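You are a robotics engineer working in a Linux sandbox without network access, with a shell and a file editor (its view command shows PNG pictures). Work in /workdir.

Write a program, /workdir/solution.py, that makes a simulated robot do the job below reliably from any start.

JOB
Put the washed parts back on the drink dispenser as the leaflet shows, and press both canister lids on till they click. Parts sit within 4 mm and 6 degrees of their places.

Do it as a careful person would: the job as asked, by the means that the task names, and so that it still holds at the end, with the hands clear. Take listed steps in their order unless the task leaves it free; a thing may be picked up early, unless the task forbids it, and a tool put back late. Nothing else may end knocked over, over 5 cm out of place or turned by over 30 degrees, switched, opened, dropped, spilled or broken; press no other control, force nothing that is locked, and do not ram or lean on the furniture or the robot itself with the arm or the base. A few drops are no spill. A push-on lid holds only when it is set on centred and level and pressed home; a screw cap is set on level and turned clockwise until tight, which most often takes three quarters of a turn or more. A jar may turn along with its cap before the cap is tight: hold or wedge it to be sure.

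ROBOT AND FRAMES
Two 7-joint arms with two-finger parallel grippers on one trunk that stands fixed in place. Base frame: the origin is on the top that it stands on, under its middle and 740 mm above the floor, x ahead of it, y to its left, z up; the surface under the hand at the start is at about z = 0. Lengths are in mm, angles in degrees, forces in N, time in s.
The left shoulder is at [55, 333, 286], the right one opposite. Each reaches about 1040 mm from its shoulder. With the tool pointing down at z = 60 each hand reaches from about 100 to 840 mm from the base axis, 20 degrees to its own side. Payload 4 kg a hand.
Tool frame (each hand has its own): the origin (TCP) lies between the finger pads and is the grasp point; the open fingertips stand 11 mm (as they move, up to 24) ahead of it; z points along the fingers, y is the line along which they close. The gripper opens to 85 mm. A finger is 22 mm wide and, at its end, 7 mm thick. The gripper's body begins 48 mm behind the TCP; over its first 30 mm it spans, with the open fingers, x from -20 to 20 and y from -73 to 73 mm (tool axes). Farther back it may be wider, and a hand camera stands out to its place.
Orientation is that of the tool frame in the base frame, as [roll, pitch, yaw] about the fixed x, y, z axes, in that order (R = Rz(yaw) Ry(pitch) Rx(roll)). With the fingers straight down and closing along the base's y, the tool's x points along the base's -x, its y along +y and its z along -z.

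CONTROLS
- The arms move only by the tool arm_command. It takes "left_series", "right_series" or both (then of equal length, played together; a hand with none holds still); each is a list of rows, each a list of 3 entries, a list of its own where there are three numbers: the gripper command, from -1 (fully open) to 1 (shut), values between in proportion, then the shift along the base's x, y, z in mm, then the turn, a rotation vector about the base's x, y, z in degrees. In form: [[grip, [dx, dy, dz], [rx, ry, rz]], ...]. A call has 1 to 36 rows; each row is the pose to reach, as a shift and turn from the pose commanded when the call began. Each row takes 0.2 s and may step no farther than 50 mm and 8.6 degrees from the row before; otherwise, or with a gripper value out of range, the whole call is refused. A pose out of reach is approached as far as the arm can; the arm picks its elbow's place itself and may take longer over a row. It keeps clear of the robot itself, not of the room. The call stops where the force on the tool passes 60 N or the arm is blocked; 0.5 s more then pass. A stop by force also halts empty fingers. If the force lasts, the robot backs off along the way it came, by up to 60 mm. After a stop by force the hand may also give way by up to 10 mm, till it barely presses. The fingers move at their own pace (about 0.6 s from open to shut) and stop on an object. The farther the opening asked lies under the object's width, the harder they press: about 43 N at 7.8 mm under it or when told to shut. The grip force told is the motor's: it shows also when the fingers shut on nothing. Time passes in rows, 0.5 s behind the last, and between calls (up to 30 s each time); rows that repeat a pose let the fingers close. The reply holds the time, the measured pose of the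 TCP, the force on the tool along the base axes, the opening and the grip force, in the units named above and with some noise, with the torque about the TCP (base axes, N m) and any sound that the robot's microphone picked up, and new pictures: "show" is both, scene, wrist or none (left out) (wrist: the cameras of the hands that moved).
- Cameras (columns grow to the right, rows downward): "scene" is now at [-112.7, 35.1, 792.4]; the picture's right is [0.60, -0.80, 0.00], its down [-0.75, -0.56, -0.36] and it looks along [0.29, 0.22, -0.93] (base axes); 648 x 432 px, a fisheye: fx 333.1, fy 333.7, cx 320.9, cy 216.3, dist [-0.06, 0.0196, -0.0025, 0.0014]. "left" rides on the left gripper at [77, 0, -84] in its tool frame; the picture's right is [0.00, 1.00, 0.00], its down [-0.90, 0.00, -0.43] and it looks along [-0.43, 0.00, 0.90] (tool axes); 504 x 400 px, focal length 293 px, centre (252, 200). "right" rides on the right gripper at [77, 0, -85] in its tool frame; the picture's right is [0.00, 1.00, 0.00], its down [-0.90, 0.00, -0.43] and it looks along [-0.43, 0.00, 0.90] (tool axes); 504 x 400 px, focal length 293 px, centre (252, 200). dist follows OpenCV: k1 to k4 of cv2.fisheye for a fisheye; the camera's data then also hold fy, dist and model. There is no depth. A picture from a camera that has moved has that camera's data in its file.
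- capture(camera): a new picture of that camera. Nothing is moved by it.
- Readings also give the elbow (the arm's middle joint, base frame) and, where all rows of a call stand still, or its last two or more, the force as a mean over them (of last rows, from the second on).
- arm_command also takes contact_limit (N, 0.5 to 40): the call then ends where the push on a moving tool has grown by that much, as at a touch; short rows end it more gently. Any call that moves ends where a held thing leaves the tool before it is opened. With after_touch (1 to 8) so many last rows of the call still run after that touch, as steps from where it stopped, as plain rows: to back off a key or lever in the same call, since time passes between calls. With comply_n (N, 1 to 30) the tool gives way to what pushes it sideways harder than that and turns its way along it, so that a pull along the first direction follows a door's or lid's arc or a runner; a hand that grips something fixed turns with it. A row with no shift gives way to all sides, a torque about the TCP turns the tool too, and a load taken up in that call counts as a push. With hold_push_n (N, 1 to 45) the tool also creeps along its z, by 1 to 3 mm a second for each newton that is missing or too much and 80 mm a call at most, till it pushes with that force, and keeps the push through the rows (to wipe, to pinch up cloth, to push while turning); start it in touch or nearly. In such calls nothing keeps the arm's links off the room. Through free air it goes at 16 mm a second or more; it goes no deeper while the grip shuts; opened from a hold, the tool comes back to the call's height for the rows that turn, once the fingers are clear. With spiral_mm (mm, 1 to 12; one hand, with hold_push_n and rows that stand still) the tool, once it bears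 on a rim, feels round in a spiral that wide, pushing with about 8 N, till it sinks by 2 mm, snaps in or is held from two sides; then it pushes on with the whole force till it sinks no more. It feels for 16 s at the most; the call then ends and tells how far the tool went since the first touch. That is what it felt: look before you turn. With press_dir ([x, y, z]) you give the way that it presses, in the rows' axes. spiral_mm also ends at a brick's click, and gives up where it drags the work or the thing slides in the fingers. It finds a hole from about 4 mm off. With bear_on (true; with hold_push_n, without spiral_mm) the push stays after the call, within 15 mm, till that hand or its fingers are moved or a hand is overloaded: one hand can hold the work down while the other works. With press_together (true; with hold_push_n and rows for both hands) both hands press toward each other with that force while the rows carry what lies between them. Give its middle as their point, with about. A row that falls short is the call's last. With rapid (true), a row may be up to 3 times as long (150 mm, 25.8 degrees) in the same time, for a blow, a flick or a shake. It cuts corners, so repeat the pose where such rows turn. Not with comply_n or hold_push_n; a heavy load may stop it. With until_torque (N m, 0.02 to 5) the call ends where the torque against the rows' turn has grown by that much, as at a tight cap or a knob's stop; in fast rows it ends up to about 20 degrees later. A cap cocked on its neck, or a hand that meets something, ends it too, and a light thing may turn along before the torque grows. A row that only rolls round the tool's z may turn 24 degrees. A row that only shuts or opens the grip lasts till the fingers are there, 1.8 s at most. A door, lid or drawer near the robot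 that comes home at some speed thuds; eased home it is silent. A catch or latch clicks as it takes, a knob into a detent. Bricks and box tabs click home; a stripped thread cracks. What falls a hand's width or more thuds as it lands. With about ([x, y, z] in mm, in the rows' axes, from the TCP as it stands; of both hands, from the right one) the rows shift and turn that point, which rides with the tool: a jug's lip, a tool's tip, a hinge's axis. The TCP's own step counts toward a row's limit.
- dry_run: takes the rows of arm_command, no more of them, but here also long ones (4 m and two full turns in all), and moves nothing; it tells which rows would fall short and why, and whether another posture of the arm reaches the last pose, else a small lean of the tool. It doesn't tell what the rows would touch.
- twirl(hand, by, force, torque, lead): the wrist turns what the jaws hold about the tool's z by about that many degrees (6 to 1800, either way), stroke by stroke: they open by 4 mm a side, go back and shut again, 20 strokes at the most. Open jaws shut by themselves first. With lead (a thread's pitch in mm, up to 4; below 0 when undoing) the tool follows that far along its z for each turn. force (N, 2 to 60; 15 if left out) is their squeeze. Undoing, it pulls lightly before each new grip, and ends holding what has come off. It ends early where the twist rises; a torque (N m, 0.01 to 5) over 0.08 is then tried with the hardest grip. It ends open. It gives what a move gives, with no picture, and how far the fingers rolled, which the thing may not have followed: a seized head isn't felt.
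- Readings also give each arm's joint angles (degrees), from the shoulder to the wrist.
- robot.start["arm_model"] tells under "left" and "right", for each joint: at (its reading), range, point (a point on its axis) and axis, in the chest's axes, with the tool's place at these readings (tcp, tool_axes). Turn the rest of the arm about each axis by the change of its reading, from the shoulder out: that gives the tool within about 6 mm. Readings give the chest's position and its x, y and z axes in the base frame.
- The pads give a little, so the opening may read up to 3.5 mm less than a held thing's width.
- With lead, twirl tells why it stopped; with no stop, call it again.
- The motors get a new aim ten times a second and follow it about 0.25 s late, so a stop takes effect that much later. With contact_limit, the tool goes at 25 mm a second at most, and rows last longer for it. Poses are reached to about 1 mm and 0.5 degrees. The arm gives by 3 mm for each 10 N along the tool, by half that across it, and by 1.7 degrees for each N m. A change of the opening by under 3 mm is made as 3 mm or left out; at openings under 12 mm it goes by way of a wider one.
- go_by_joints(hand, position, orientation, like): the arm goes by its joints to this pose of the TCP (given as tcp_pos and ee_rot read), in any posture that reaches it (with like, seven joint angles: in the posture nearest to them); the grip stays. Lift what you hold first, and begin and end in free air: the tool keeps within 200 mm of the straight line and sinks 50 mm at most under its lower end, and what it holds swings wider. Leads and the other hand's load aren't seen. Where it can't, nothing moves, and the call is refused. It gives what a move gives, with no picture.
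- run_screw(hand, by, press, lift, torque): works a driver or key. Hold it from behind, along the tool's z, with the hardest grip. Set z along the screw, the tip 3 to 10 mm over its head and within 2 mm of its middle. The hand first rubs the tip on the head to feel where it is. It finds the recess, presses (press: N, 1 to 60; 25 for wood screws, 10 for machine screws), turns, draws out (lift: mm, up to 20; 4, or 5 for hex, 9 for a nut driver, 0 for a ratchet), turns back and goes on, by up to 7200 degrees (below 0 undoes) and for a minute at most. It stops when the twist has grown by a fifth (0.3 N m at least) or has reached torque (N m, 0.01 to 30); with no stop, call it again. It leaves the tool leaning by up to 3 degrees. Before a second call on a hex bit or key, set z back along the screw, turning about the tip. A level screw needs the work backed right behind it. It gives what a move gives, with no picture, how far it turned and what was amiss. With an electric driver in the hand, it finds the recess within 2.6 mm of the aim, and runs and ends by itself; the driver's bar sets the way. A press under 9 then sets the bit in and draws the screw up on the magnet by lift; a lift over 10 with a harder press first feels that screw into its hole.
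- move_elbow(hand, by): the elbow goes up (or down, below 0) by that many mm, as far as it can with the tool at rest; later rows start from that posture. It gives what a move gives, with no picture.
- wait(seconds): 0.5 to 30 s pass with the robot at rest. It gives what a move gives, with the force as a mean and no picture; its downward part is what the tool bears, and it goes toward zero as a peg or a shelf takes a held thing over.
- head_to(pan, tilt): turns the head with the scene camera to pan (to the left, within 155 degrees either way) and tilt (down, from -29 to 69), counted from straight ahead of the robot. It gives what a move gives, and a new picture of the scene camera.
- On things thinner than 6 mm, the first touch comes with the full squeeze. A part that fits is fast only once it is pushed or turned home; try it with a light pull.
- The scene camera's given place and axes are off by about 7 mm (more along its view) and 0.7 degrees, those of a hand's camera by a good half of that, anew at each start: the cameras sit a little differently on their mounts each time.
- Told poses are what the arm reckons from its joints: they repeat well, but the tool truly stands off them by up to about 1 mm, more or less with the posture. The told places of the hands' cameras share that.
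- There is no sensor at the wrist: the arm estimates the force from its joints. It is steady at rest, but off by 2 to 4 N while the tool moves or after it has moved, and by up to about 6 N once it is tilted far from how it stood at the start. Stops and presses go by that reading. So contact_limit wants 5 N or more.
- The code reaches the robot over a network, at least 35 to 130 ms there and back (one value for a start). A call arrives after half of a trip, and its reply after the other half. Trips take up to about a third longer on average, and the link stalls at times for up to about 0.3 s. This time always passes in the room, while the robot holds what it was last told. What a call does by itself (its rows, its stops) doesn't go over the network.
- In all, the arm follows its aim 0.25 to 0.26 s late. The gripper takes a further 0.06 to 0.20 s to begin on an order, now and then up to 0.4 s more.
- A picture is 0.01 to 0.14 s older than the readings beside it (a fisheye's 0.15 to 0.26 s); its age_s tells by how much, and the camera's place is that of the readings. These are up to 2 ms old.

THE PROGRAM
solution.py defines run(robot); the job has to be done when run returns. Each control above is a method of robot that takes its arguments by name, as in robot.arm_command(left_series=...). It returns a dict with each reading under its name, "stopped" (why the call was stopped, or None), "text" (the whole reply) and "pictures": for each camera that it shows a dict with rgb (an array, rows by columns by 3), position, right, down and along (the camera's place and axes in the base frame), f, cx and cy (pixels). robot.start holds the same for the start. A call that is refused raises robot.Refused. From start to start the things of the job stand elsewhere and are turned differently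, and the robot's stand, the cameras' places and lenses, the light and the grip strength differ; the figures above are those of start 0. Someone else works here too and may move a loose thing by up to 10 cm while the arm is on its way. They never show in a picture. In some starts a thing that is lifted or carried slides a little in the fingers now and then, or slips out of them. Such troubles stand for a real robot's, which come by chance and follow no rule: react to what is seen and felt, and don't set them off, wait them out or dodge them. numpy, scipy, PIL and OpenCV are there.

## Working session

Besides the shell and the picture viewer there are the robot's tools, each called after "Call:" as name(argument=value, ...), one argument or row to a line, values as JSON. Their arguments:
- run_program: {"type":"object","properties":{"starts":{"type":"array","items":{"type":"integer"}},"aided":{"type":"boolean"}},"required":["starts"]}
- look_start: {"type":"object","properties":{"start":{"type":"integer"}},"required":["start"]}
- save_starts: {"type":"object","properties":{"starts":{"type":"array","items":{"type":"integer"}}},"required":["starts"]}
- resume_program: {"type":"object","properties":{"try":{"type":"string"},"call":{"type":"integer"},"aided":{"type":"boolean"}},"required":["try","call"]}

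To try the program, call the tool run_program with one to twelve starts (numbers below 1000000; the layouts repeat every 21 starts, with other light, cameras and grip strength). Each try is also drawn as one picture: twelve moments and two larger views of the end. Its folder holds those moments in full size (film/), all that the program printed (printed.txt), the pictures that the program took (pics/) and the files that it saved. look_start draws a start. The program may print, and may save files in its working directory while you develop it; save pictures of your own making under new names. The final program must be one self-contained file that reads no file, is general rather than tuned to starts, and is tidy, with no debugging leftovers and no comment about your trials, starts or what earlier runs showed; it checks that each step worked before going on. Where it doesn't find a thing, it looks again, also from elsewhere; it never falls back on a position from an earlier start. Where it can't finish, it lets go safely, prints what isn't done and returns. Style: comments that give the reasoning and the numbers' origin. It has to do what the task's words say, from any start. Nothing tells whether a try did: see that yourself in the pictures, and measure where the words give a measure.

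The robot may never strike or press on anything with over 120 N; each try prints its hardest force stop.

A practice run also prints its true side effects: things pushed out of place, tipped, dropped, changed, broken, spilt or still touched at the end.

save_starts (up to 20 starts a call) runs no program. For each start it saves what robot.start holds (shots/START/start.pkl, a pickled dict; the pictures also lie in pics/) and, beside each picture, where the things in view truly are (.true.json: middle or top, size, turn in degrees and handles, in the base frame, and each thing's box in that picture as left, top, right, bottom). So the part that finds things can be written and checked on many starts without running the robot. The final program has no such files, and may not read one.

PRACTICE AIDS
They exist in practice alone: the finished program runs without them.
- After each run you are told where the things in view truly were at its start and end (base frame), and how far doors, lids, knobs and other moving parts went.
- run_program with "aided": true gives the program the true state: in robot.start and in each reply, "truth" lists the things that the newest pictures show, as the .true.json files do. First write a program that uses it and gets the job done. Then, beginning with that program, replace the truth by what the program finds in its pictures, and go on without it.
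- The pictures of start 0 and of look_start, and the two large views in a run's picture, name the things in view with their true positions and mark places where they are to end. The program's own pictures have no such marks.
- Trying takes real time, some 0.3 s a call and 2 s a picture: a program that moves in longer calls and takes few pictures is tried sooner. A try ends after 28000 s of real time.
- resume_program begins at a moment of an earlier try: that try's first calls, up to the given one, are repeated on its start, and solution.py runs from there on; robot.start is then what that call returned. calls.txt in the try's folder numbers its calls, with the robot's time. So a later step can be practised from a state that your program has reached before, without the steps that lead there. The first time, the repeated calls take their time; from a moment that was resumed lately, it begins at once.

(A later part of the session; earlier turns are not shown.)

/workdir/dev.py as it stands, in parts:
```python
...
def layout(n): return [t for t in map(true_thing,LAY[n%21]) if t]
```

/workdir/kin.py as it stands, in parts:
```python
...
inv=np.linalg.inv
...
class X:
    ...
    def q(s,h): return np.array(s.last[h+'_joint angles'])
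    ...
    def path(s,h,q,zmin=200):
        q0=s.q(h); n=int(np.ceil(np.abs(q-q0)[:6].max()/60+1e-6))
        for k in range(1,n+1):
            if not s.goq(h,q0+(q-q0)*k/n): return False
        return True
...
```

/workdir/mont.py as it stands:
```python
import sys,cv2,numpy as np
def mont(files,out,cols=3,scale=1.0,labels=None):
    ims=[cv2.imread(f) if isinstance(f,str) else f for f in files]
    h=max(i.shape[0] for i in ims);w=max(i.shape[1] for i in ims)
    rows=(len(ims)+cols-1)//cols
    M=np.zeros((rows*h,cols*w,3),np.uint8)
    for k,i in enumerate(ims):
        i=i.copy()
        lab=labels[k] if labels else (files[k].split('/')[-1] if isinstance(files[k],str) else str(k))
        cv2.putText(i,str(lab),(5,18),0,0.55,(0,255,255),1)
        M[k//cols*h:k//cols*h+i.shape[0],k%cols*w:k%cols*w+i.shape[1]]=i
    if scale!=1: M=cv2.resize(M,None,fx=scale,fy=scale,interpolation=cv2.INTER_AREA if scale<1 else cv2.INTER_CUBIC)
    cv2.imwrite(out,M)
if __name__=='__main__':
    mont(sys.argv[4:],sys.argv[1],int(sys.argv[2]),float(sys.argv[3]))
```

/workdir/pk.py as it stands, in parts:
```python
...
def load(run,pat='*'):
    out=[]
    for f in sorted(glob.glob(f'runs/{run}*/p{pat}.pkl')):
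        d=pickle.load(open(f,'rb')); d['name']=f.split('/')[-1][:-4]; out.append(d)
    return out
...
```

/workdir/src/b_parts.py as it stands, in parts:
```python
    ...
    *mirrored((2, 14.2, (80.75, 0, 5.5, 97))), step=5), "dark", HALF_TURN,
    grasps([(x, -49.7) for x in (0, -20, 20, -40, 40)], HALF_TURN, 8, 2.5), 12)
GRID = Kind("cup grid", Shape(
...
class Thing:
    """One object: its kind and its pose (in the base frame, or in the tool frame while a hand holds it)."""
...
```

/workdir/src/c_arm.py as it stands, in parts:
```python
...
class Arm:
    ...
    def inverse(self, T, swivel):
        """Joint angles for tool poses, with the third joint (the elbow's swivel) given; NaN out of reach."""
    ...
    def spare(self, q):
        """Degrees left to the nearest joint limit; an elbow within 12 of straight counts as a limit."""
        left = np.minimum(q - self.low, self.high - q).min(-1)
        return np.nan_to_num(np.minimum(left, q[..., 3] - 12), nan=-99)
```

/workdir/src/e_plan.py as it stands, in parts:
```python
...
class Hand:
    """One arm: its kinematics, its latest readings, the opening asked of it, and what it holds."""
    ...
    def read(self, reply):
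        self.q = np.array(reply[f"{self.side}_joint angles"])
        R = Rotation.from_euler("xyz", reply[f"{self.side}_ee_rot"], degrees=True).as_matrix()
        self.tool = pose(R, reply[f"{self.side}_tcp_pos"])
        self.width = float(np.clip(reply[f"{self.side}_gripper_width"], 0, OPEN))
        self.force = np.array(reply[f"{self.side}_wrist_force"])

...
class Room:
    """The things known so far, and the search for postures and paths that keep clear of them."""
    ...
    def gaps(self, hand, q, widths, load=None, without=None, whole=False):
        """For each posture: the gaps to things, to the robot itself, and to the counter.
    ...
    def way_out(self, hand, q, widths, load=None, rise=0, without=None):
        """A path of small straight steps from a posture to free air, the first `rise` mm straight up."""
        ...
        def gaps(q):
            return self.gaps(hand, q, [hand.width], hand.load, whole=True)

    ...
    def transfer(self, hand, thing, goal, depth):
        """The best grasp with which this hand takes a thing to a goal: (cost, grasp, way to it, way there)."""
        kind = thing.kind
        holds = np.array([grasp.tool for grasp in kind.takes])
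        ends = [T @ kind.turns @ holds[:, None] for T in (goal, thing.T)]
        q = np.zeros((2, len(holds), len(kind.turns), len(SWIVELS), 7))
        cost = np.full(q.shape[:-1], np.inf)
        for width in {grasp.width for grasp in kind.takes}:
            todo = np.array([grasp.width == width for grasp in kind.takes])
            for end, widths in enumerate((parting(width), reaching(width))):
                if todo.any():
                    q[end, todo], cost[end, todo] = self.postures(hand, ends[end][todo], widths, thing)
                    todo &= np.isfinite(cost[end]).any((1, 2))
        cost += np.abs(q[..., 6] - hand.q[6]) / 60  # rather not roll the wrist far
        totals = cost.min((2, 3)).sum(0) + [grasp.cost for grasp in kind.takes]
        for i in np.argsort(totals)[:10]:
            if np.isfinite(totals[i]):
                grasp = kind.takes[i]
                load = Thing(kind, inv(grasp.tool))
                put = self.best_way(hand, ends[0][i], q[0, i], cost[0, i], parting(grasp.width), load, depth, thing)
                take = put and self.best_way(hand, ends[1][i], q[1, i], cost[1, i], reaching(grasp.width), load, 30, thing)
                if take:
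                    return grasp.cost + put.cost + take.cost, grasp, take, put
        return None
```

```bash
cd /workdir; cat > /tmp/t5.py <<'E'
sys_path=__import__('sys').path.insert(0,'/workdir')
from dev import *
EXTRA={4:(270,600),12:(270,500),19:(320,550)}
n=int(sys.argv[1]); step=int(sys.argv[2]); hi=int(sys.argv[3])
st=pickle.load(open(f'shots/{n}/start.pkl','rb')); H=[Hand(st,s) for s in ('left','right')]; H[0].other,H[1].other=H[1],H[0]
room=Room(); room.things=layout(n); room.unknown_up_to=0
if n in EXTRA: room.things.append(Thing(DISPENSER,at(*EXTRA[n],0,-90)))
room.dispenser=[t for t in room.things if t.kind is DISPENSER][0]
for kind,seat in STEPS[:step]:
    c=[t for t in room.things if t.kind is kind and t.seat is None]
    if c: c[0].T=room.dispenser.T@seat; c[0].seat=seat
kind,seat=STEPS[step]; h=H[hi]
t=[t for t in room.things if t.kind is kind and t.seat is None][0]
for name,T,wf,rise in (('put',room.dispenser.T@seat,parting,kind.depth),('take',t.T,reaching,30)):
  print(name,T[:3,3]); rows=[]
  for g in kind.takes:
    tools=T@kind.turns@g.tool; q=h.arm.inverse(tools[:,None],SWIVELS).reshape(-1,7); sp=h.arm.spare(q); ok=sp>3
    if not ok.any(): continue
    G=room.gaps(h,q[ok],wf(g.width),None,t); i=(G-CLOSE).min(1).argmax()
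    w=room.way_out(h,q[ok][i],wf(g.width),Thing(kind,inv(g.tool)),rise,t) if (G[i]-CLOSE).min()>0 else None
    rows.append(((G[i]-CLOSE).min(),f'{g.tool[:3,3]} {g.tool[:3,2].round(2)} {q[ok][i].round()} {G[i]} {w and len(w.tools)}'))
  for r in sorted(rows)[::-1][:int(sys.argv[4])]: print(r[1])
E
python3 /tmp/t5.py 0 3 0 5; python3 /tmp/t5.py 0 9 0 4; python3 /tmp/t5.py 2 0 1 5;  python3 /tmp/t5.py 2 1 1 5
```

```text
put [237.5 345.  116. ]
[ 3.8  0.  52.1] [-0.4  0.  -0.9] [  47.   32.   80.  127.  -24.   73. -145.] [  3.3  40.  145.9] 6
[-3.8  0.  52.1] [ 0.4  0.  -0.9] [-30.  17. -25. 125.   3.  63. -13.] [  3.3  40.  145.9] 6
[-2.   0.  51.3] [ 0.2  0.  -1. ] [-35.   6. -25. 134.  -2.  53. -18.] [  2.9  40.  145.5] 6
[ 2.   0.  51.3] [-0.2  0.  -1. ] [-35.   6. -25. 134.  -2.  53. 162.] [  2.9  39.8 145.5] 6
[ 0.   0.  49.4] [ 0.  0. -1.] [-62.  -6. -50. 141.  -7.  43.  47.] [  2.  40. 145.] 6
take [475. 389.   0.]
[-5.5  0.  52. ] [ 0.6  0.  -0.8] [ 0. 58.  0. 73. 11. 83. 14.] [40.  40.  30.1] 11
[ 5.5  0.  52. ] [-0.6  0.  -0.8] [   0.   58.    0.   73.   11.   83. -166.] [40.  40.  30.1] 11
[-7.   0.  50.8] [ 0.7  0.  -0.7] [  5.  58. -25.  97.  58.  80.  15.] [37.3 40.  30.1] 11
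[ 7.   0.  50.8] [-0.7  0.  -0.7] [-13.  65.  25.  71. -39.  98. 171.] [39.8 40.  30.1] 11
[-3.8  0.  52.1] [ 0.4  0.  -0.9] [-19.  53. -25.  84.  22.  73.  -8.] [40.  40.  29.9] 11
put [325.5 345.  170. ]
[ 0.   0.  76.5] [ 0.  0. -1.] [-55.  -0. -50. 119.  -0.  61. -70.] [  4.9  40.  222. ] 11
[ 0.   0.  76.5] [ 0.  0. -1.] [ -55.   -0.  -50.  119.   -0.   61. -100.] [  4.9  40.  222. ] 11
[-2.8  0.  78.3] [ 0.2  0.  -1. ] [-39.   1. -50. 119.  14.  63.  72.] [  4.4  40.  222.5] 11
[ 2.8  0.  78.3] [-0.2  0.  -1. ] [ -39.    1.  -50.  119.   14.   63. -108.] [  4.4  40.  222.5] 11
take [349. 664.   0.]
[10.   0.  76.6] [-0.7  0.  -0.7] [-82.  43.   0. 129.  87. -47. -11.] [40.  40.  53.1] None
[-9.7 -2.6 76.6] [ 0.7  0.2 -0.7] [ -96.   46.  -25.  139.   46.  -35. -161.] [40.  40.  53.1] 31
[-9.7  2.6 76.6] [ 0.7 -0.2 -0.7] [-82.  45.   0. 118. -70.  52. -22.] [40.  40.  53.1] 11
[-7.9  0.  78.3] [ 0.6  0.  -0.8] [-73.  36.   0. 126. -83.  34. -31.] [40.  40.  53.1] 11
put [220.7 350.   14.5]
[-37.2 -49.7  34.1] [-0.2  0.  -1. ] [ 97.  69.  50.  52. -54.  65.  34.] [ 5.   5.8 22.9] None
[-37.2 -49.7  34.1] [-0.2  0.  -1. ] [  97.   69.   50.   52.  -54.   65. -146.] [ 5.   5.8 22.9] None
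[-20.  -49.7  32.3] [ 0.  0. -1.] [ 86.  72.  25.  30. -24.  81.  16.] [ 4.5  3.9 22.3] None
[-20.  -49.7  32.3] [ 0.  0. -1.] [  86.   72.   25.   30.  -24.   81. -164.] [ 4.5  3.9 22.3] None
[ 42.8 -49.7  34.1] [-0.2  0.  -1. ] [  92.   54.   25.   76.  -32.   45. -147.] [ 5.   2.3 22.9] None
take [203. -80.   0.]
[ 47.8 -49.7  34.1] [-0.6  0.  -0.8] [ 16.  43.   0. 130. -40.  42. 172.] [40.  40.   9.1] 11
[ 47.8 -49.7  34.1] [-0.6  0.  -0.8] [ 16.  43.   0. 130. -40.  42.  -8.] [40.  40.   9.1] 11
[ 32.2 -49.7  34.1] [ 0.6 -0.  -0.8] [ 18.  47. -25. 122. -30.  31. 139.] [38.2 40.   9.1] 11
[ 32.2 -49.7  34.1] [ 0.6  0.  -0.8] [ 18.  47. -25. 122. -30.  31. -41.] [34.3 40.   9.1] 11
[ 27.8 -49.7  34.1] [-0.6  0.  -0.8] [  37.   44.   25.  133.  -56.   53. -172.] [40.  40.   9.1] None
put [220.7 350.   29. ]
[ 0. -7. 31.] [ 0.  0. -1.] [ 64.  82. -80.  33.  77.  92.  83.] [ 3.1  5.7 35.5] None
[ 0. -4. 31.] [ 0.  0. -1.] [ 93.  79.  80.  36. -76.  93. 123.] [ 0.1  8.7 35.5] None
[  0. -10.  31.] [ 0.  0. -1.] [ 84.  69.  25.  36. -24.  78. 111.] [ 6.1  2.8 35.5] None
[-0.  10.2 32.8] [ 0.   0.2 -1. ] [81. 67.  0. 39. 12. 72. 95.] [ 5.7  2.  36. ] None
[ 0.  0. 31.] [ 0.  0. -1.] [ 77.  69.   0.  34.   0.  77. 103.] [-3.9 12.6 35.5] None
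take [190. 132.   0.]
[-0.  -7.9 32.8] [ 0.   0.6 -0.8] [ 91.  54.  50. 130.  70. -65. 146.] [40.  40.   7.6] 14
[ 0.   7.9 32.8] [-0.  -0.6 -0.8] [ 91.  54.  50. 130.  70. -65. -34.] [40.  40.   7.6] 14
[-0.  -3.9 32.8] [ 0.   0.6 -0.8] [ 57.  43.   0. 128.  60. -31. 167.] [40.  40.   7.6] 17
[ 0.   3.9 32.8] [-0.  -0.6 -0.8] [ 57.  43.   0. 128.  60. -31. -13.] [40.  40.   7.6] 17
[ 0.   0.9 32.8] [-0.  -0.6 -0.8] [ 58.  43.   0. 128.  60. -30. -14.] [40.  40.   7.6] 17
```

```bash
cd /workdir; python3 - <<'E'
s=open('src/e_plan.py').read()
s=s.replace("cost += np.abs(q[..., 6] - hand.q[6]) / 60","cost += np.nan_to_num(np.abs(q[..., 6] - hand.q[6])) / 60")
open('src/e_plan.py','w').write(s)
p=open('src/b_parts.py').read()
p=p.replace("(0, -20, 20, -40, 40)]","(0, -20, 20, -40, 40, -58, 58)]")
open('src/b_parts.py','w').write(p)
E
OMP_NUM_THREADS=1 python3 /tmp/t4.py;  python3 /tmp/t5.py 2 0 1 8
```

```text
0 [270. 300.]:  pan:r41/12 gri:r43/0 bri:r10/0 fun:l31/12 fun:l33/12 hoo:l27/12 hoo:l29/12 can:l17/0 can:l25/12 rot:l24/0 rot:l25/0 lid:l25/0 lid:r22/0 8s
1 [450. -80.]:  PAN[913.   9.] GRID[725. -54.] bri:r19/12 fun:r25/0 FUNNEL[162. 181.] hoo:l23/0 HOOD[ 112. -173.] CANISTER[281.9 -51.1] can:l22/0 rot:l24/0 rot:l41/0 lid:r25/0 lid:r34/24 15s
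2 [270. 350.]:  pan:r58/12 GRID[190. 132.] bri:l21/12 fun:l31/12 fun:l32/12 hoo:l27/12 hoo:l47/36 can:l35/0 can:l21/0 rot:l25/0 rot:l25/0 lid:l26/0 lid:l26/0 7s
3 [320. 650.]:  pan:l35/12 gri:l24/12 bri:l28/0 fun:l24/0 fun:l32/12 hoo:l22/0 hoo:l22/0 can:l39/0 can:l21/0 rot:l26/0 rot:l30/0 lid:l23/0 lid:l35/24 5s
4 [270. 600.]:  pan:l38/24 gri:l38/12 BRIDGE[259. 442.] fun:l24/0 fun:l34/24 hoo:l22/0 hoo:l27/12 can:l10/0 can:l18/0 rot:l24/0 ROTOR[ 124. 1123.] lid:l24/0 lid:l24/0 5s
5 [320. 350.]:  pan:r26/0 gri:r21/12 bri:l19/12 fun:l26/0 fun:l28/0 hoo:l22/0 hoo:l23/0 can:l36/0 can:l19/0 rot:l23/0 rot:l23/0 lid:l23/0 lid:l24/0 6s
6 [320. 350.]:  pan:r30/0 gri:r21/12 bri:r17/12 fun:l25/0 fun:l27/0 hoo:l22/0 hoo:l27/12 can:l14/0 can:l21/0 rot:l24/0 rot:l29/0 lid:l25/0 lid:l48/24 8s
7 [270. 600.]:  pan:l40/24 gri:l52/48 BRIDGE[224. 430.] fun:l24/0 fun:l24/0 ? ? can:l12/0 can:l23/0 rot:l25/0 rot:l30/12 lid:l23/0 lid:l23/0 4s
8 [320. 650.]:  pan:l32/12 gri:l19/12 bri:l24/12 fun:l24/0 fun:l29/12 hoo:l22/0 hoo:l40/36 can:l44/12 can:l17/0 rot:l24/0 rot:l24/0 lid:l22/0 lid:l29/12 5s
9 [320. 350.]:  pan:r28/0 gri:r21/12 bri:l20/12 fun:l26/0 fun:l30/12 hoo:l22/0 hoo:l23/0 can:l38/0 can:l19/0 rot:l23/0 rot:l23/0 lid:l23/0 lid:l23/0 7s
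10 [320. 250.]:  pan:r29/0 gri:r21/12 bri:l20/12 fun:l27/0 fun:l24/0 hoo:l22/0 hoo:l38/24 can:l40/12 can:l18/0 rot:l24/0 rot:l25/0 lid:l24/0 lid:r21/0 8s
11 [320. 650.]:  pan:l38/24 gri:l57/36 bri:l17/0 fun:l25/0 fun:l30/12 hoo:l22/0 ? can:l34/0 can:l16/0 ROTOR[ 461. 1110.] ? lid:l22/0 lid:l44/0 4s
12 [270. 500.]:  pan:l38/24 GRID[131. -70.] bri:l34/24 fun:l24/0 fun:l29/12 hoo:l22/0 hoo:l25/0 can:l34/0 can:l17/0 rot:l24/0 rot:l24/0 lid:l23/0 lid:l23/0 5s
13 [270. 350.]:  pan:r57/12 GRID[232.  67.] bri:l22/12 fun:l31/12 fun:l32/12 hoo:l27/12 hoo:l36/12 can:l13/0 can:l22/0 rot:l24/0 rot:l25/0 lid:l24/0 lid:l26/0 6s
14 [320. 350.]:  pan:r36/12 gri:r21/12 bri:l19/12 fun:l26/0 fun:l30/12 hoo:l22/0 ? can:l11/0 can:l19/0 rot:l23/0 rot:l23/0 lid:l23/0 lid:l23/0 5s
15 [320. 450.]:  pan:r38/24 GRID[293. 178.] bri:l19/12 fun:l24/0 fun:l30/12 hoo:l22/0 hoo:r37/24 can:l10/0 can:l20/0 rot:l24/0 rot:l31/12 lid:l23/0 lid:l29/12 6s
16 [320. 650.]:  pan:l38/24 gri:l38/24 bri:l30/12 fun:l24/0 fun:l31/12 hoo:l33/24 hoo:l33/24 can:l10/0 can:l16/0 rot:l24/0 rot:l34/12 lid:l22/0 lid:l41/12 5s
17 [270. 350.]:  pan:r54/12 GRID[262.  79.] bri:l20/12 fun:l30/12 fun:l32/12 hoo:l27/12 hoo:l29/12 can:l28/12 can:l20/0 rot:l24/0 rot:l23/0 lid:l24/0 lid:l24/0 6s
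18 [320. 300.]:  pan:r27/0 gri:r21/12 bri:r22/12 fun:l27/0 ? hoo:l22/0 hoo:l31/12 can:l15/0 can:l22/0 rot:l24/0 rot:l24/0 lid:l24/0 lid:l24/0 7s
19 [320. 550.]:  pan:l58/24 GRID[262. 339.] bri:l44/24 fun:l24/0 ? hoo:l22/0 hoo:l22/0 can:l11/0 can:l17/0 rot:l24/0 rot:l30/12 lid:l22/0 lid:l23/0 4s
20 [270. 300.]:  pan:r42/24 gri:r59/0 bri:l19/12 fun:l31/12 fun:l31/12 hoo:l28/12 hoo:l28/12 can:l52/48 can:l18/0 rot:l23/0 rot:l24/0 lid:l23/0 lid:r22/0 8s
put [220.7 350.   14.5]
[-55.2 -49.7  34.1] [-0.2  0.  -1. ] [ 95.  71.  50.  45. -54.  68.  30.] [ 5.  17.2 22.9] 19
[-55.2 -49.7  34.1] [-0.2  0.  -1. ] [  95.   71.   50.   45.  -54.   68. -150.] [ 5.  13.1 22.9] None
[-52.6 -49.7  34.7] [-0.4  0.  -0.9] [  91.   59.   25.   67.  -42.   38. -143.] [ 5.4  6.8 23.3] None
[-52.6 -49.7  34.7] [-0.4  0.  -0.9] [ 91.  59.  25.  67. -42.  38.  37.] [ 5.4  6.8 23.3] None
[-37.2 -49.7  34.1] [-0.2  0.  -1. ] [ 97.  69.  50.  52. -54.  65.  34.] [ 5.   5.8 22.9] None
[-37.2 -49.7  34.1] [-0.2  0.  -1. ] [  97.   69.   50.   52.  -54.   65. -146.] [ 5.   5.8 22.9] None
[-20.  -49.7  32.3] [ 0.  0. -1.] [ 86.  72.  25.  30. -24.  81.  16.] [ 4.5  3.9 22.3] None
[-20.  -49.7  32.3] [ 0.  0. -1.] [  86.   72.   25.   30.  -24.   81. -164.] [ 4.5  3.9 22.3] None
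take [203. -80.   0.]
[ 47.8 -49.7  34.1] [-0.6  0.  -0.8] [ 16.  43.   0. 130. -40.  42. 172.] [40.  40.   9.1] 11
[ 47.8 -49.7  34.1] [-0.6  0.  -0.8] [ 16.  43.   0. 130. -40.  42.  -8.] [40.  40.   9.1] 11
[ 32.2 -49.7  34.1] [ 0.6 -0.  -0.8] [ 18.  47. -25. 122. -30.  31. 139.] [38.2 40.   9.1] 11
[ 32.2 -49.7  34.1] [ 0.6  0.  -0.8] [ 18.  47. -25. 122. -30.  31. -41.] [34.3 40.   9.1] 11
[-65.8 -49.7  34.1] [ 0.6  0.  -0.8] [ 56.  57.  50. 114. -63.  80.   3.] [19.1 40.   9.1] 11
[ 50.2 -49.7  34.1] [ 0.6  0.  -0.8] [ 73.  54.  50. 125. -73.  76.   0.] [36.4 40.   9.1] 11
[ 27.8 -49.7  34.1] [-0.6  0.  -0.8] [  37.   44.   25.  133.  -56.   53. -172.] [40.  40.   9.1] None
[ 27.8 -49.7  34.1] [-0.6  0.  -0.8] [ 37.  44.  25. 133. -56.  53.   8.] [40.  40.   9.1] 11
```

```bash
cd /workdir; ls; wc -l src/*.py dev.py; cat src/a_geom.py src/b_parts.py
```

```text
cal.pkl
dev.py
dims.json
explib.py
kin.py
layouts.pkl
meas.py
mont.py
pics
pk.py
runs
shots
solution.py
src
start0
v
vis.py
  171 src/a_geom.py
  137 src/b_parts.py
   77 src/c_arm.py
  192 src/d_vision.py
  217 src/e_plan.py
   29 dev.py
  823 total
"""Puts the washed parts back on the drink dispenser, in the order of its leaflet.

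Every part has a small solid model. The models are found in the pictures by their edges, they keep
the arms clear of the room, and they are measured again in the hand just before a part is set down.
Lengths are in mm, angles in degrees, forces in N; poses are 4 x 4 matrices.
"""
import itertools
from collections import namedtuple

import cv2
import numpy as np
from numpy.linalg import inv, norm
from scipy.sparse.csgraph import dijkstra
from scipy.spatial.transform import Rotation


class Trouble(Exception):
    """A step did not work out; the caller may look again and retry."""


# ---------------------------------------------------------------------------------- geometry

def rot(axis, degrees):
    """Rotation matrices about x, y or z (axis 0, 1, 2), for one angle or an array of them."""
    angle = np.radians(degrees)
    i, j = (axis + 1) % 3, (axis + 2) % 3
    R = np.zeros(np.shape(angle) + (3, 3))
    R[..., axis, axis] = 1
    R[..., i, i] = R[..., j, j] = np.cos(angle)
    R[..., j, i] = np.sin(angle)
    R[..., i, j] = -np.sin(angle)
    return R


def pose(R, p=(0, 0, 0)):
    R, p = np.asarray(R, float), np.asarray(p, float)
    T = np.zeros(np.broadcast_shapes(R.shape[:-2], p.shape[:-1]) + (4, 4))
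    T[..., :3, :3], T[..., :3, 3], T[..., 3, 3] = R, p, 1
    return T


def at(x=0, y=0, z=0, yaw=0):
    return pose(rot(2, yaw), np.stack(np.broadcast_arrays(x, y, z), -1))


def shifted(T, by):
    return pose(T[..., :3, :3], T[..., :3, 3] + by)


def apply(T, points):
    return points @ np.swapaxes(T[..., :3, :3], -1, -2) + T[..., None, :3, 3]


def nudge(six):
    """The pose for a shift and a rotation vector."""
    six = np.asarray(six, float)
    return pose(Rotation.from_rotvec(six[..., 3:], degrees=True).as_matrix(), six[..., :3])


def difference(A, B):
    """Shift and rotation vector that lead from pose A to pose B, in the axes they are given in."""
    turn = Rotation.from_matrix(B[:3, :3] @ A[:3, :3].T).as_rotvec(degrees=True)
    return np.r_[B[:3, 3] - A[:3, 3], turn]


def yaw_of(T):
    return np.degrees(np.arctan2(T[1, 0], T[0, 0]))


def outline_distance(outline, xy):
    """Signed distance to a circle (x, y, radius) or a rectangle (x, y, width, depth)."""
    dx, dy = xy[..., 0] - outline[0], xy[..., 1] - outline[1]
    if len(outline) == 3:
        return np.hypot(dx, dy) - outline[2]
    return corner_distance(np.abs(dx) - outline[2] / 2, np.abs(dy) - outline[3] / 2)


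def corner_distance(a, b):
    """Signed distance to the overlap of two regions at right angles, from the distances to each."""
    return np.hypot(np.maximum(a, 0), np.maximum(b, 0)) + np.minimum(np.maximum(a, b), 0)


class Shape:
    """A solid made of upright prisms, each (bottom, top, outline, holes...)."""

    def __init__(self, *prisms, step=4.0):
        self.prisms = [(z0, z1, np.array(outline, float), [np.array(h, float) for h in holes])
                       for z0, z1, outline, *holes in prisms]
        self.step = step
        runs = [run for z0, z1, outline, holes in self.prisms for curve in (outline, *holes)
                for run in self._edge_runs(curve, z0, z1)]
        points, tangents = (np.concatenate(part) for part in zip(*runs))
        # A true edge has solid in one or three of the four quadrants round it; seams have two or four.
        u = np.where(np.abs(tangents[:, 2:]) > 0.5, [1.0, 0, 0], [0, 0, 1.0])
        v = np.cross(tangents, u)
        solid = sum(self.distance(points + 0.4 * (a * u + b * v)) < 0 for a in (-1, 1) for b in (-1, 1))
        self.points, self.tangents = points[solid % 2 == 1], tangents[solid % 2 == 1]
        low, high = self.points.min(0), self.points.max(0)
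        self.middle, self.half = (low + high) / 2, (high - low) / 2
        # A thinned set of the edge points stands for the part in collision checks.
        self.hull = self.points[np.unique(np.round(self.points / 16), axis=0, return_index=True)[1]]

    def _spread(self, length, least=1):
        count = max(least, round(length / self.step))
        return (np.arange(count) + 0.5) / count

    def _edge_runs(self, curve, z0, z1):
        if len(curve) == 3:
            turn = rot(2, 360 * self._spread(2 * np.pi * curve[2], 10))
            return [(turn[..., 0] * curve[2] + [*curve[:2], z], turn[..., 1]) for z in (z0, z1)]
        corners = curve[:2] + np.array([[-1, -1], [1, -1], [1, 1], [-1, 1]]) * curve[2:] / 2
        runs = []
        for a, b in zip(corners, np.roll(corners, 1, 0)):
            for start, end in (((*a, z0), (*b, z0)), ((*a, z1), (*b, z1)), ((*a, z0), (*a, z1))):
                way = np.subtract(end, start)
                along = self._spread(norm(way))[:, None]
                runs.append((start + along * way, np.ones_like(along) * way / norm(way)))
        return runs

    def distance(self, points):
        nearest = np.inf
        for z0, z1, outline, holes in self.prisms:
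            flat = outline_distance(outline, points)
            for hole in holes:
                flat = np.maximum(flat, -outline_distance(hole, points))
            rise = np.abs(points[..., 2] - (z0 + z1) / 2) - (z1 - z0) / 2
            nearest = np.minimum(nearest, corner_distance(flat, rise))
        return nearest

    def hides(self, points, eye, grow=-0.12):
        """Whether the solid, grown by a margin, lies between each point and the eye."""
        ray = eye - points
        ray[np.abs(ray) < 1e-9] = 1e-9
        hidden = np.zeros(len(points), bool)
        for z0, z1, outline, holes in self.prisms:
            a, b = (z0 - grow - points[:, 2]) / ray[:, 2], (z1 + grow - points[:, 2]) / ray[:, 2]
            enter, leave = np.maximum(np.minimum(a, b), 0), np.minimum(np.maximum(a, b), 1)
            p, d = points[:, :2] - outline[:2], ray[:, :2]
            if len(outline) == 3:
                square = (d * d).sum(1)
                mid = -(p * d).sum(1) / square
                half = np.sqrt(np.maximum(mid ** 2 - ((p * p).sum(1) - (outline[2] + grow) ** 2) / square, 0))
                enter, leave = np.maximum(enter, mid - half), np.minimum(leave, mid + half)
            else:
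                a, b = (-outline[2:] / 2 - grow - p) / d, (outline[2:] / 2 + grow - p) / d
                enter = np.maximum(enter, np.minimum(a, b).max(1))
                leave = np.minimum(leave, np.maximum(a, b).min(1))
            hit = np.flatnonzero(leave > enter)
            for hole in holes:
                ends = points[hit] + np.stack([enter[hit], leave[hit]])[..., None] * ray[hit]
                hit = hit[outline_distance(hole, ends).max(0) > -grow]
            hidden[hit] = True
        return hidden

    def edges(self, eye):
        """Points and tangents of the edges, and of the outlines of round sides, that show from the eye."""
        points, tangents = [self.points], [self.tangents]
        for z0, z1, outline, _ in self.prisms:
            if len(outline) == 3:
                dx, dy = eye[:2] - outline[:2]
                z = z0 + self._spread(z1 - z0) * (z1 - z0)
                for side in (-1, 1):
                    angle = np.arctan2(dy, dx) + side * np.arccos(outline[2] / max(outline[2], np.hypot(dx, dy)))
                    xy = outline[:2] + outline[2] * np.array([np.cos(angle), np.sin(angle)])
                    points.append(np.c_[np.tile(xy, (len(z), 1)), z])
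                    tangents.append(np.tile([0, 0, 1.0], (len(z), 1)))
        points, tangents = np.concatenate(points), np.concatenate(tangents)
        shown = ~self.hides(points, eye)
        return points[shown], tangents[shown]


# ---------------------------------------------------------------------------------- the gripper and the parts

OPEN = 85.0
DOWN = np.diag([-1.0, 1, -1])  # the tool with its fingers straight down, closing along y


def fingertip(width):
    """How far the fingertips stand ahead of the TCP: they ride on 57.5 mm links, 11 ahead when open."""
    return np.sqrt(57.5 ** 2 - (width / 2 - 5.7) ** 2) - 33


def hand_balls(width):
    """Balls (x, y, z, radius) that fill the hand, in the tool frame, at an opening."""
    tip, half = fingertip(width), width / 2
    crank = np.radians(46 * (1 - width / OPEN))  # the linkage's outer crank swings 46 degrees in all
    knuckle = np.array([30.6 + 32 * np.cos(crank - 0.19), -83.5 + 32 * np.sin(crank - 0.19)])
    elbow = np.array([half + 22, tip - 51])
    finger = [(x, half + 3.5, tip - 3.5, 3.5) for x in (-8, 0, 8)]
    finger += [(x, half + r, tip - back, r) for back, r, xs in
               ((12, 6.5, (-5, 5)), (22, 9, (-3, 3)), (34, 12.5, (0,)), (47, 11, (-9, 9))) for x in xs]
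    finger += [(x, *(elbow + share * (knuckle - elbow)), 11) for share in (0, 0.6, 1) for x in (-9, 9)]
    finger += [(0, 24, -70, 23)]
    half_body = [(x, 11, z, 8) for x in (-49, 72, 95) for z in (-90, -112)]  # cable block, camera
    half_body += [(59, 31, -152, 22)]  # sensor housing
    axis = [(0, 0, z, 42) for z in (-105, -140, -175, -210, -245, -280)] + [(55, 0, -152, 22), (50, 0, -110, 14)]
    one_side = np.array(finger + half_body, float)
    return np.concatenate([one_side, one_side * [1, -1, 1, 1], axis])


def reaching(width):
    """Openings on the way to a grasp: shut on the part, and with 8 mm to spare on each side."""
    return [width, max(width + 16, 22)]


def parting(width):
    """Openings at a seat: shut on the part, and just free of it (the jaws take no opening under 12)."""
    return [width, max(width + 8, 14)]


Grasp = namedtuple("Grasp", "tool width cost")


def grasps(spots, yaws, low, width, cost=0, tilts=(0, -12, 12, -24, 24, -36, 36, -48, 48)):
    """Grasps in a part's frame, with the fingertips no lower than `low`.

    The hand may lean about its closing line; the pads (22 wide) then move over so that their lower
    corner still covers the spot. Upright grasps near the middle cost least.
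    """
    found = []
    for (x, y), yaw, tilt in itertools.product(spots, yaws, tilts):
        R = rot(2, yaw) @ DOWN @ rot(1, tilt)
        tip = np.array([x + 11 * R[0, 2], y + 11 * R[1, 2], low + 11 * abs(R[2, 0])])
        along = abs(rot(2, yaw)[:2, 0] @ (x, y))
        found.append(Grasp(pose(R, tip - R[:, 2] * fingertip(width)), width, cost + abs(tilt) / 2 + along / 3))
    return found


class Kind:
    """What is known of a sort of thing: its solid, its colour, how it may be turned, and how it is taken."""

    def __init__(self, name, shape, colour, turns=(0,), takes=(), depth=0):
        self.name, self.shape, self.colour, self.depth = name, shape, colour, depth
        self.turns = at(yaw=np.array(turns))
        self.takes = [grasp for grasp in takes if self.clears(grasp)]

    def clears(self, grasp):
        balls = hand_balls(reaching(grasp.width)[1])
        return (self.shape.distance(apply(grasp.tool, balls[:, :3])) - balls[:, 3]).min() > 1


def mirrored(*prisms):
    """The prisms, and their mirror images in x."""
    return [(z0, z1, *[(side * x, *rest) for x, *rest in curves])
            for z0, z1, *curves in prisms for side in (-1, 1)]


# Sizes were measured on the parts' visible edges. Each frame has its origin under the middle of the
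# part, and the axes that the part has on the dispenser: x to the right, y to the back. `depth` is how
# far a part has to travel straight down into its seat.
HALF_TURN, ANY_TURN = (0, 180), range(0, 360, 15)
DISPENSER = Kind("dispenser", Shape(
    (4, 14, (0, -1, 214, 214)), (14, 18, (0, -104.5, 172, 4)), (14, 165.5, (0, 54.8, 214, 102)),
    *mirrored((165.5, 173, (45, 55.5, 67, 93), (45, 55.5, 61, 87)), (14, 124.7, (98, -30, 19.4, 67.6)),
              (124.7, 139, (98, -32.5, 2.3))), step=6), "red")
PAN = Kind("drip pan", Shape(
    (0, 2, (0, 0, 170.5, 101)), (2, 23.6, (0, 0, 170.5, 101), (0, 0, 167, 97)),
    *mirrored((2, 14.2, (80.75, 0, 5.5, 97))), step=5), "dark", HALF_TURN,
    grasps([(x, -49.7) for x in (0, -20, 20, -40, 40, -58, 58)], HALF_TURN, 8, 2.5), 12)
GRID = Kind("cup grid", Shape(
    (0, 2.5, (0, 0, 161.6, 91.4), *[(11.2 * k, 0, 5, 80.4) for k in np.arange(-6.5, 7)]),
    (2.5, 20.4, (0, 0, 11.4, 35)), step=7), "metal", HALF_TURN,
    grasps([(0, y) for y in (0, -4, 4, -7, 7, -10, 10, -13, 13)], (90,), 6.5, 12), 12)
BRIDGE = Kind("bowl bridge", Shape(
    (0, 7.7, (0, 0, 215.4, 55.5), *[(x, 0, r) for x, r in ((-45, 19.4), (45, 19.4), (-98, 3.5), (98, 3.5))]),
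    (7.7, 25.2, (0, 0, 11.2, 35))), "metal", HALF_TURN,
    grasps([(0, y) for y in (0, -7, 7)], (90,), 11, 12), 16)
FUNNEL = Kind("mixing funnel", Shape(
    (0, 22.6, (0, 0, 16.5), (0, 0, 12.9)), (22.6, 26.6, (0, 0, 27), (0, 0, 12.9)),
    (26.6, 45.7, (0, 0, 27), (0, 0, 23.9)), step=3), "white", ANY_TURN,
    grasps([(0, 0)], (0,), 29, 54), 18)
HOOD = Kind("steam hood", Shape(
    (0, 7.5, (0, 0, 23), (0, 0, 12.7)), (7.5, 19, (0, 0, 26.8), (0, 0, 12.7)), step=3), "blue", ANY_TURN,
    grasps([(0, 0)], (0,), 8.5, 54), 8)
ROTOR = Kind("powder rotor", Shape(
    (0, 4.5, (0, 0, 20.9)), (4.5, 72, (0, 0, 6)), (18.2, 39.2, (0, 0, 39.4, 2.6)),
    (18.2, 39.2, (0, 0, 2.6, 39.4)), step=3), "white", range(0, 360, 90),
    grasps([(0, 0)], (0,), 52, 12) + grasps([(0, 0)], (-15, 15), 52, 12, 4), 86)
CANISTER = Shape(
    (0, 5.2, (0, 0, 57.6, 83.6)), (5.2, 89.5, (0, 0, 57.6, 83.6), (0, 0, 52, 78.1)),
    (15.4, 30, (0, -68.4, 19, 53.2)), (5.2, 16.8, (0, 0, 2)))
CANISTER_TAKES = (grasps([(0, y) for y in (-3, -20, 15)], (90, -90), 66, 58)
                  + grasps([(0, -40.5), (0, 40.5)], HALF_TURN, 68, 3, 25))
COCOA = Kind("cocoa canister", CANISTER, "brown", (0,), CANISTER_TAKES, 10)
MALT = Kind("malt canister", CANISTER, "yellow", (0,), CANISTER_TAKES, 10)
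LID = Kind("canister lid", Shape((0, 8, (0, 0, 50, 76)), (8, 18.5, (0, 0, 56.8, 82.4)), step=3), "dark", HALF_TURN,
           grasps([(0, y) for y in (0, -15, 15)], (90,), 9.5, 58), 9)
# An A3 sheet that leans back on an easel; the solid's own z is the sheet's normal.
LEAFLET = Kind("leaflet", Shape((-3, 0, (0, 0, 420, 297)), step=10), "paper")
EASEL = pose(rot(0, 63), (0, -28.5, 132.5))

# The leaflet's steps: each part with its seat in the dispenser's frame.
STEPS = [(PAN, at(0, -49.3, 14.5)), (GRID, at(0, -49.3, 29)), (BRIDGE, at(0, -32.5, 125)),
         (FUNNEL, at(-45, -32.5, 116)), (FUNNEL, at(45, -32.5, 116)),
         (HOOD, at(-45, -32.5, 154.5)), (HOOD, at(45, -32.5, 154.5)),
         (COCOA, at(-45, 55.5, 165)), (MALT, at(45, 55.5, 165)),
         (ROTOR, at(-45, 55.5, 170)), (ROTOR, at(45, 55.5, 170)),
         (LID, at(-45, 55.5, 247)), (LID, at(45, 55.5, 247))]


class Thing:
    """One object: its kind and its pose (in the base frame, or in the tool frame while a hand holds it)."""

    def __init__(self, kind, T):
        self.kind, self.shape, self.T = kind, kind.shape, T
        self.seat = None
```

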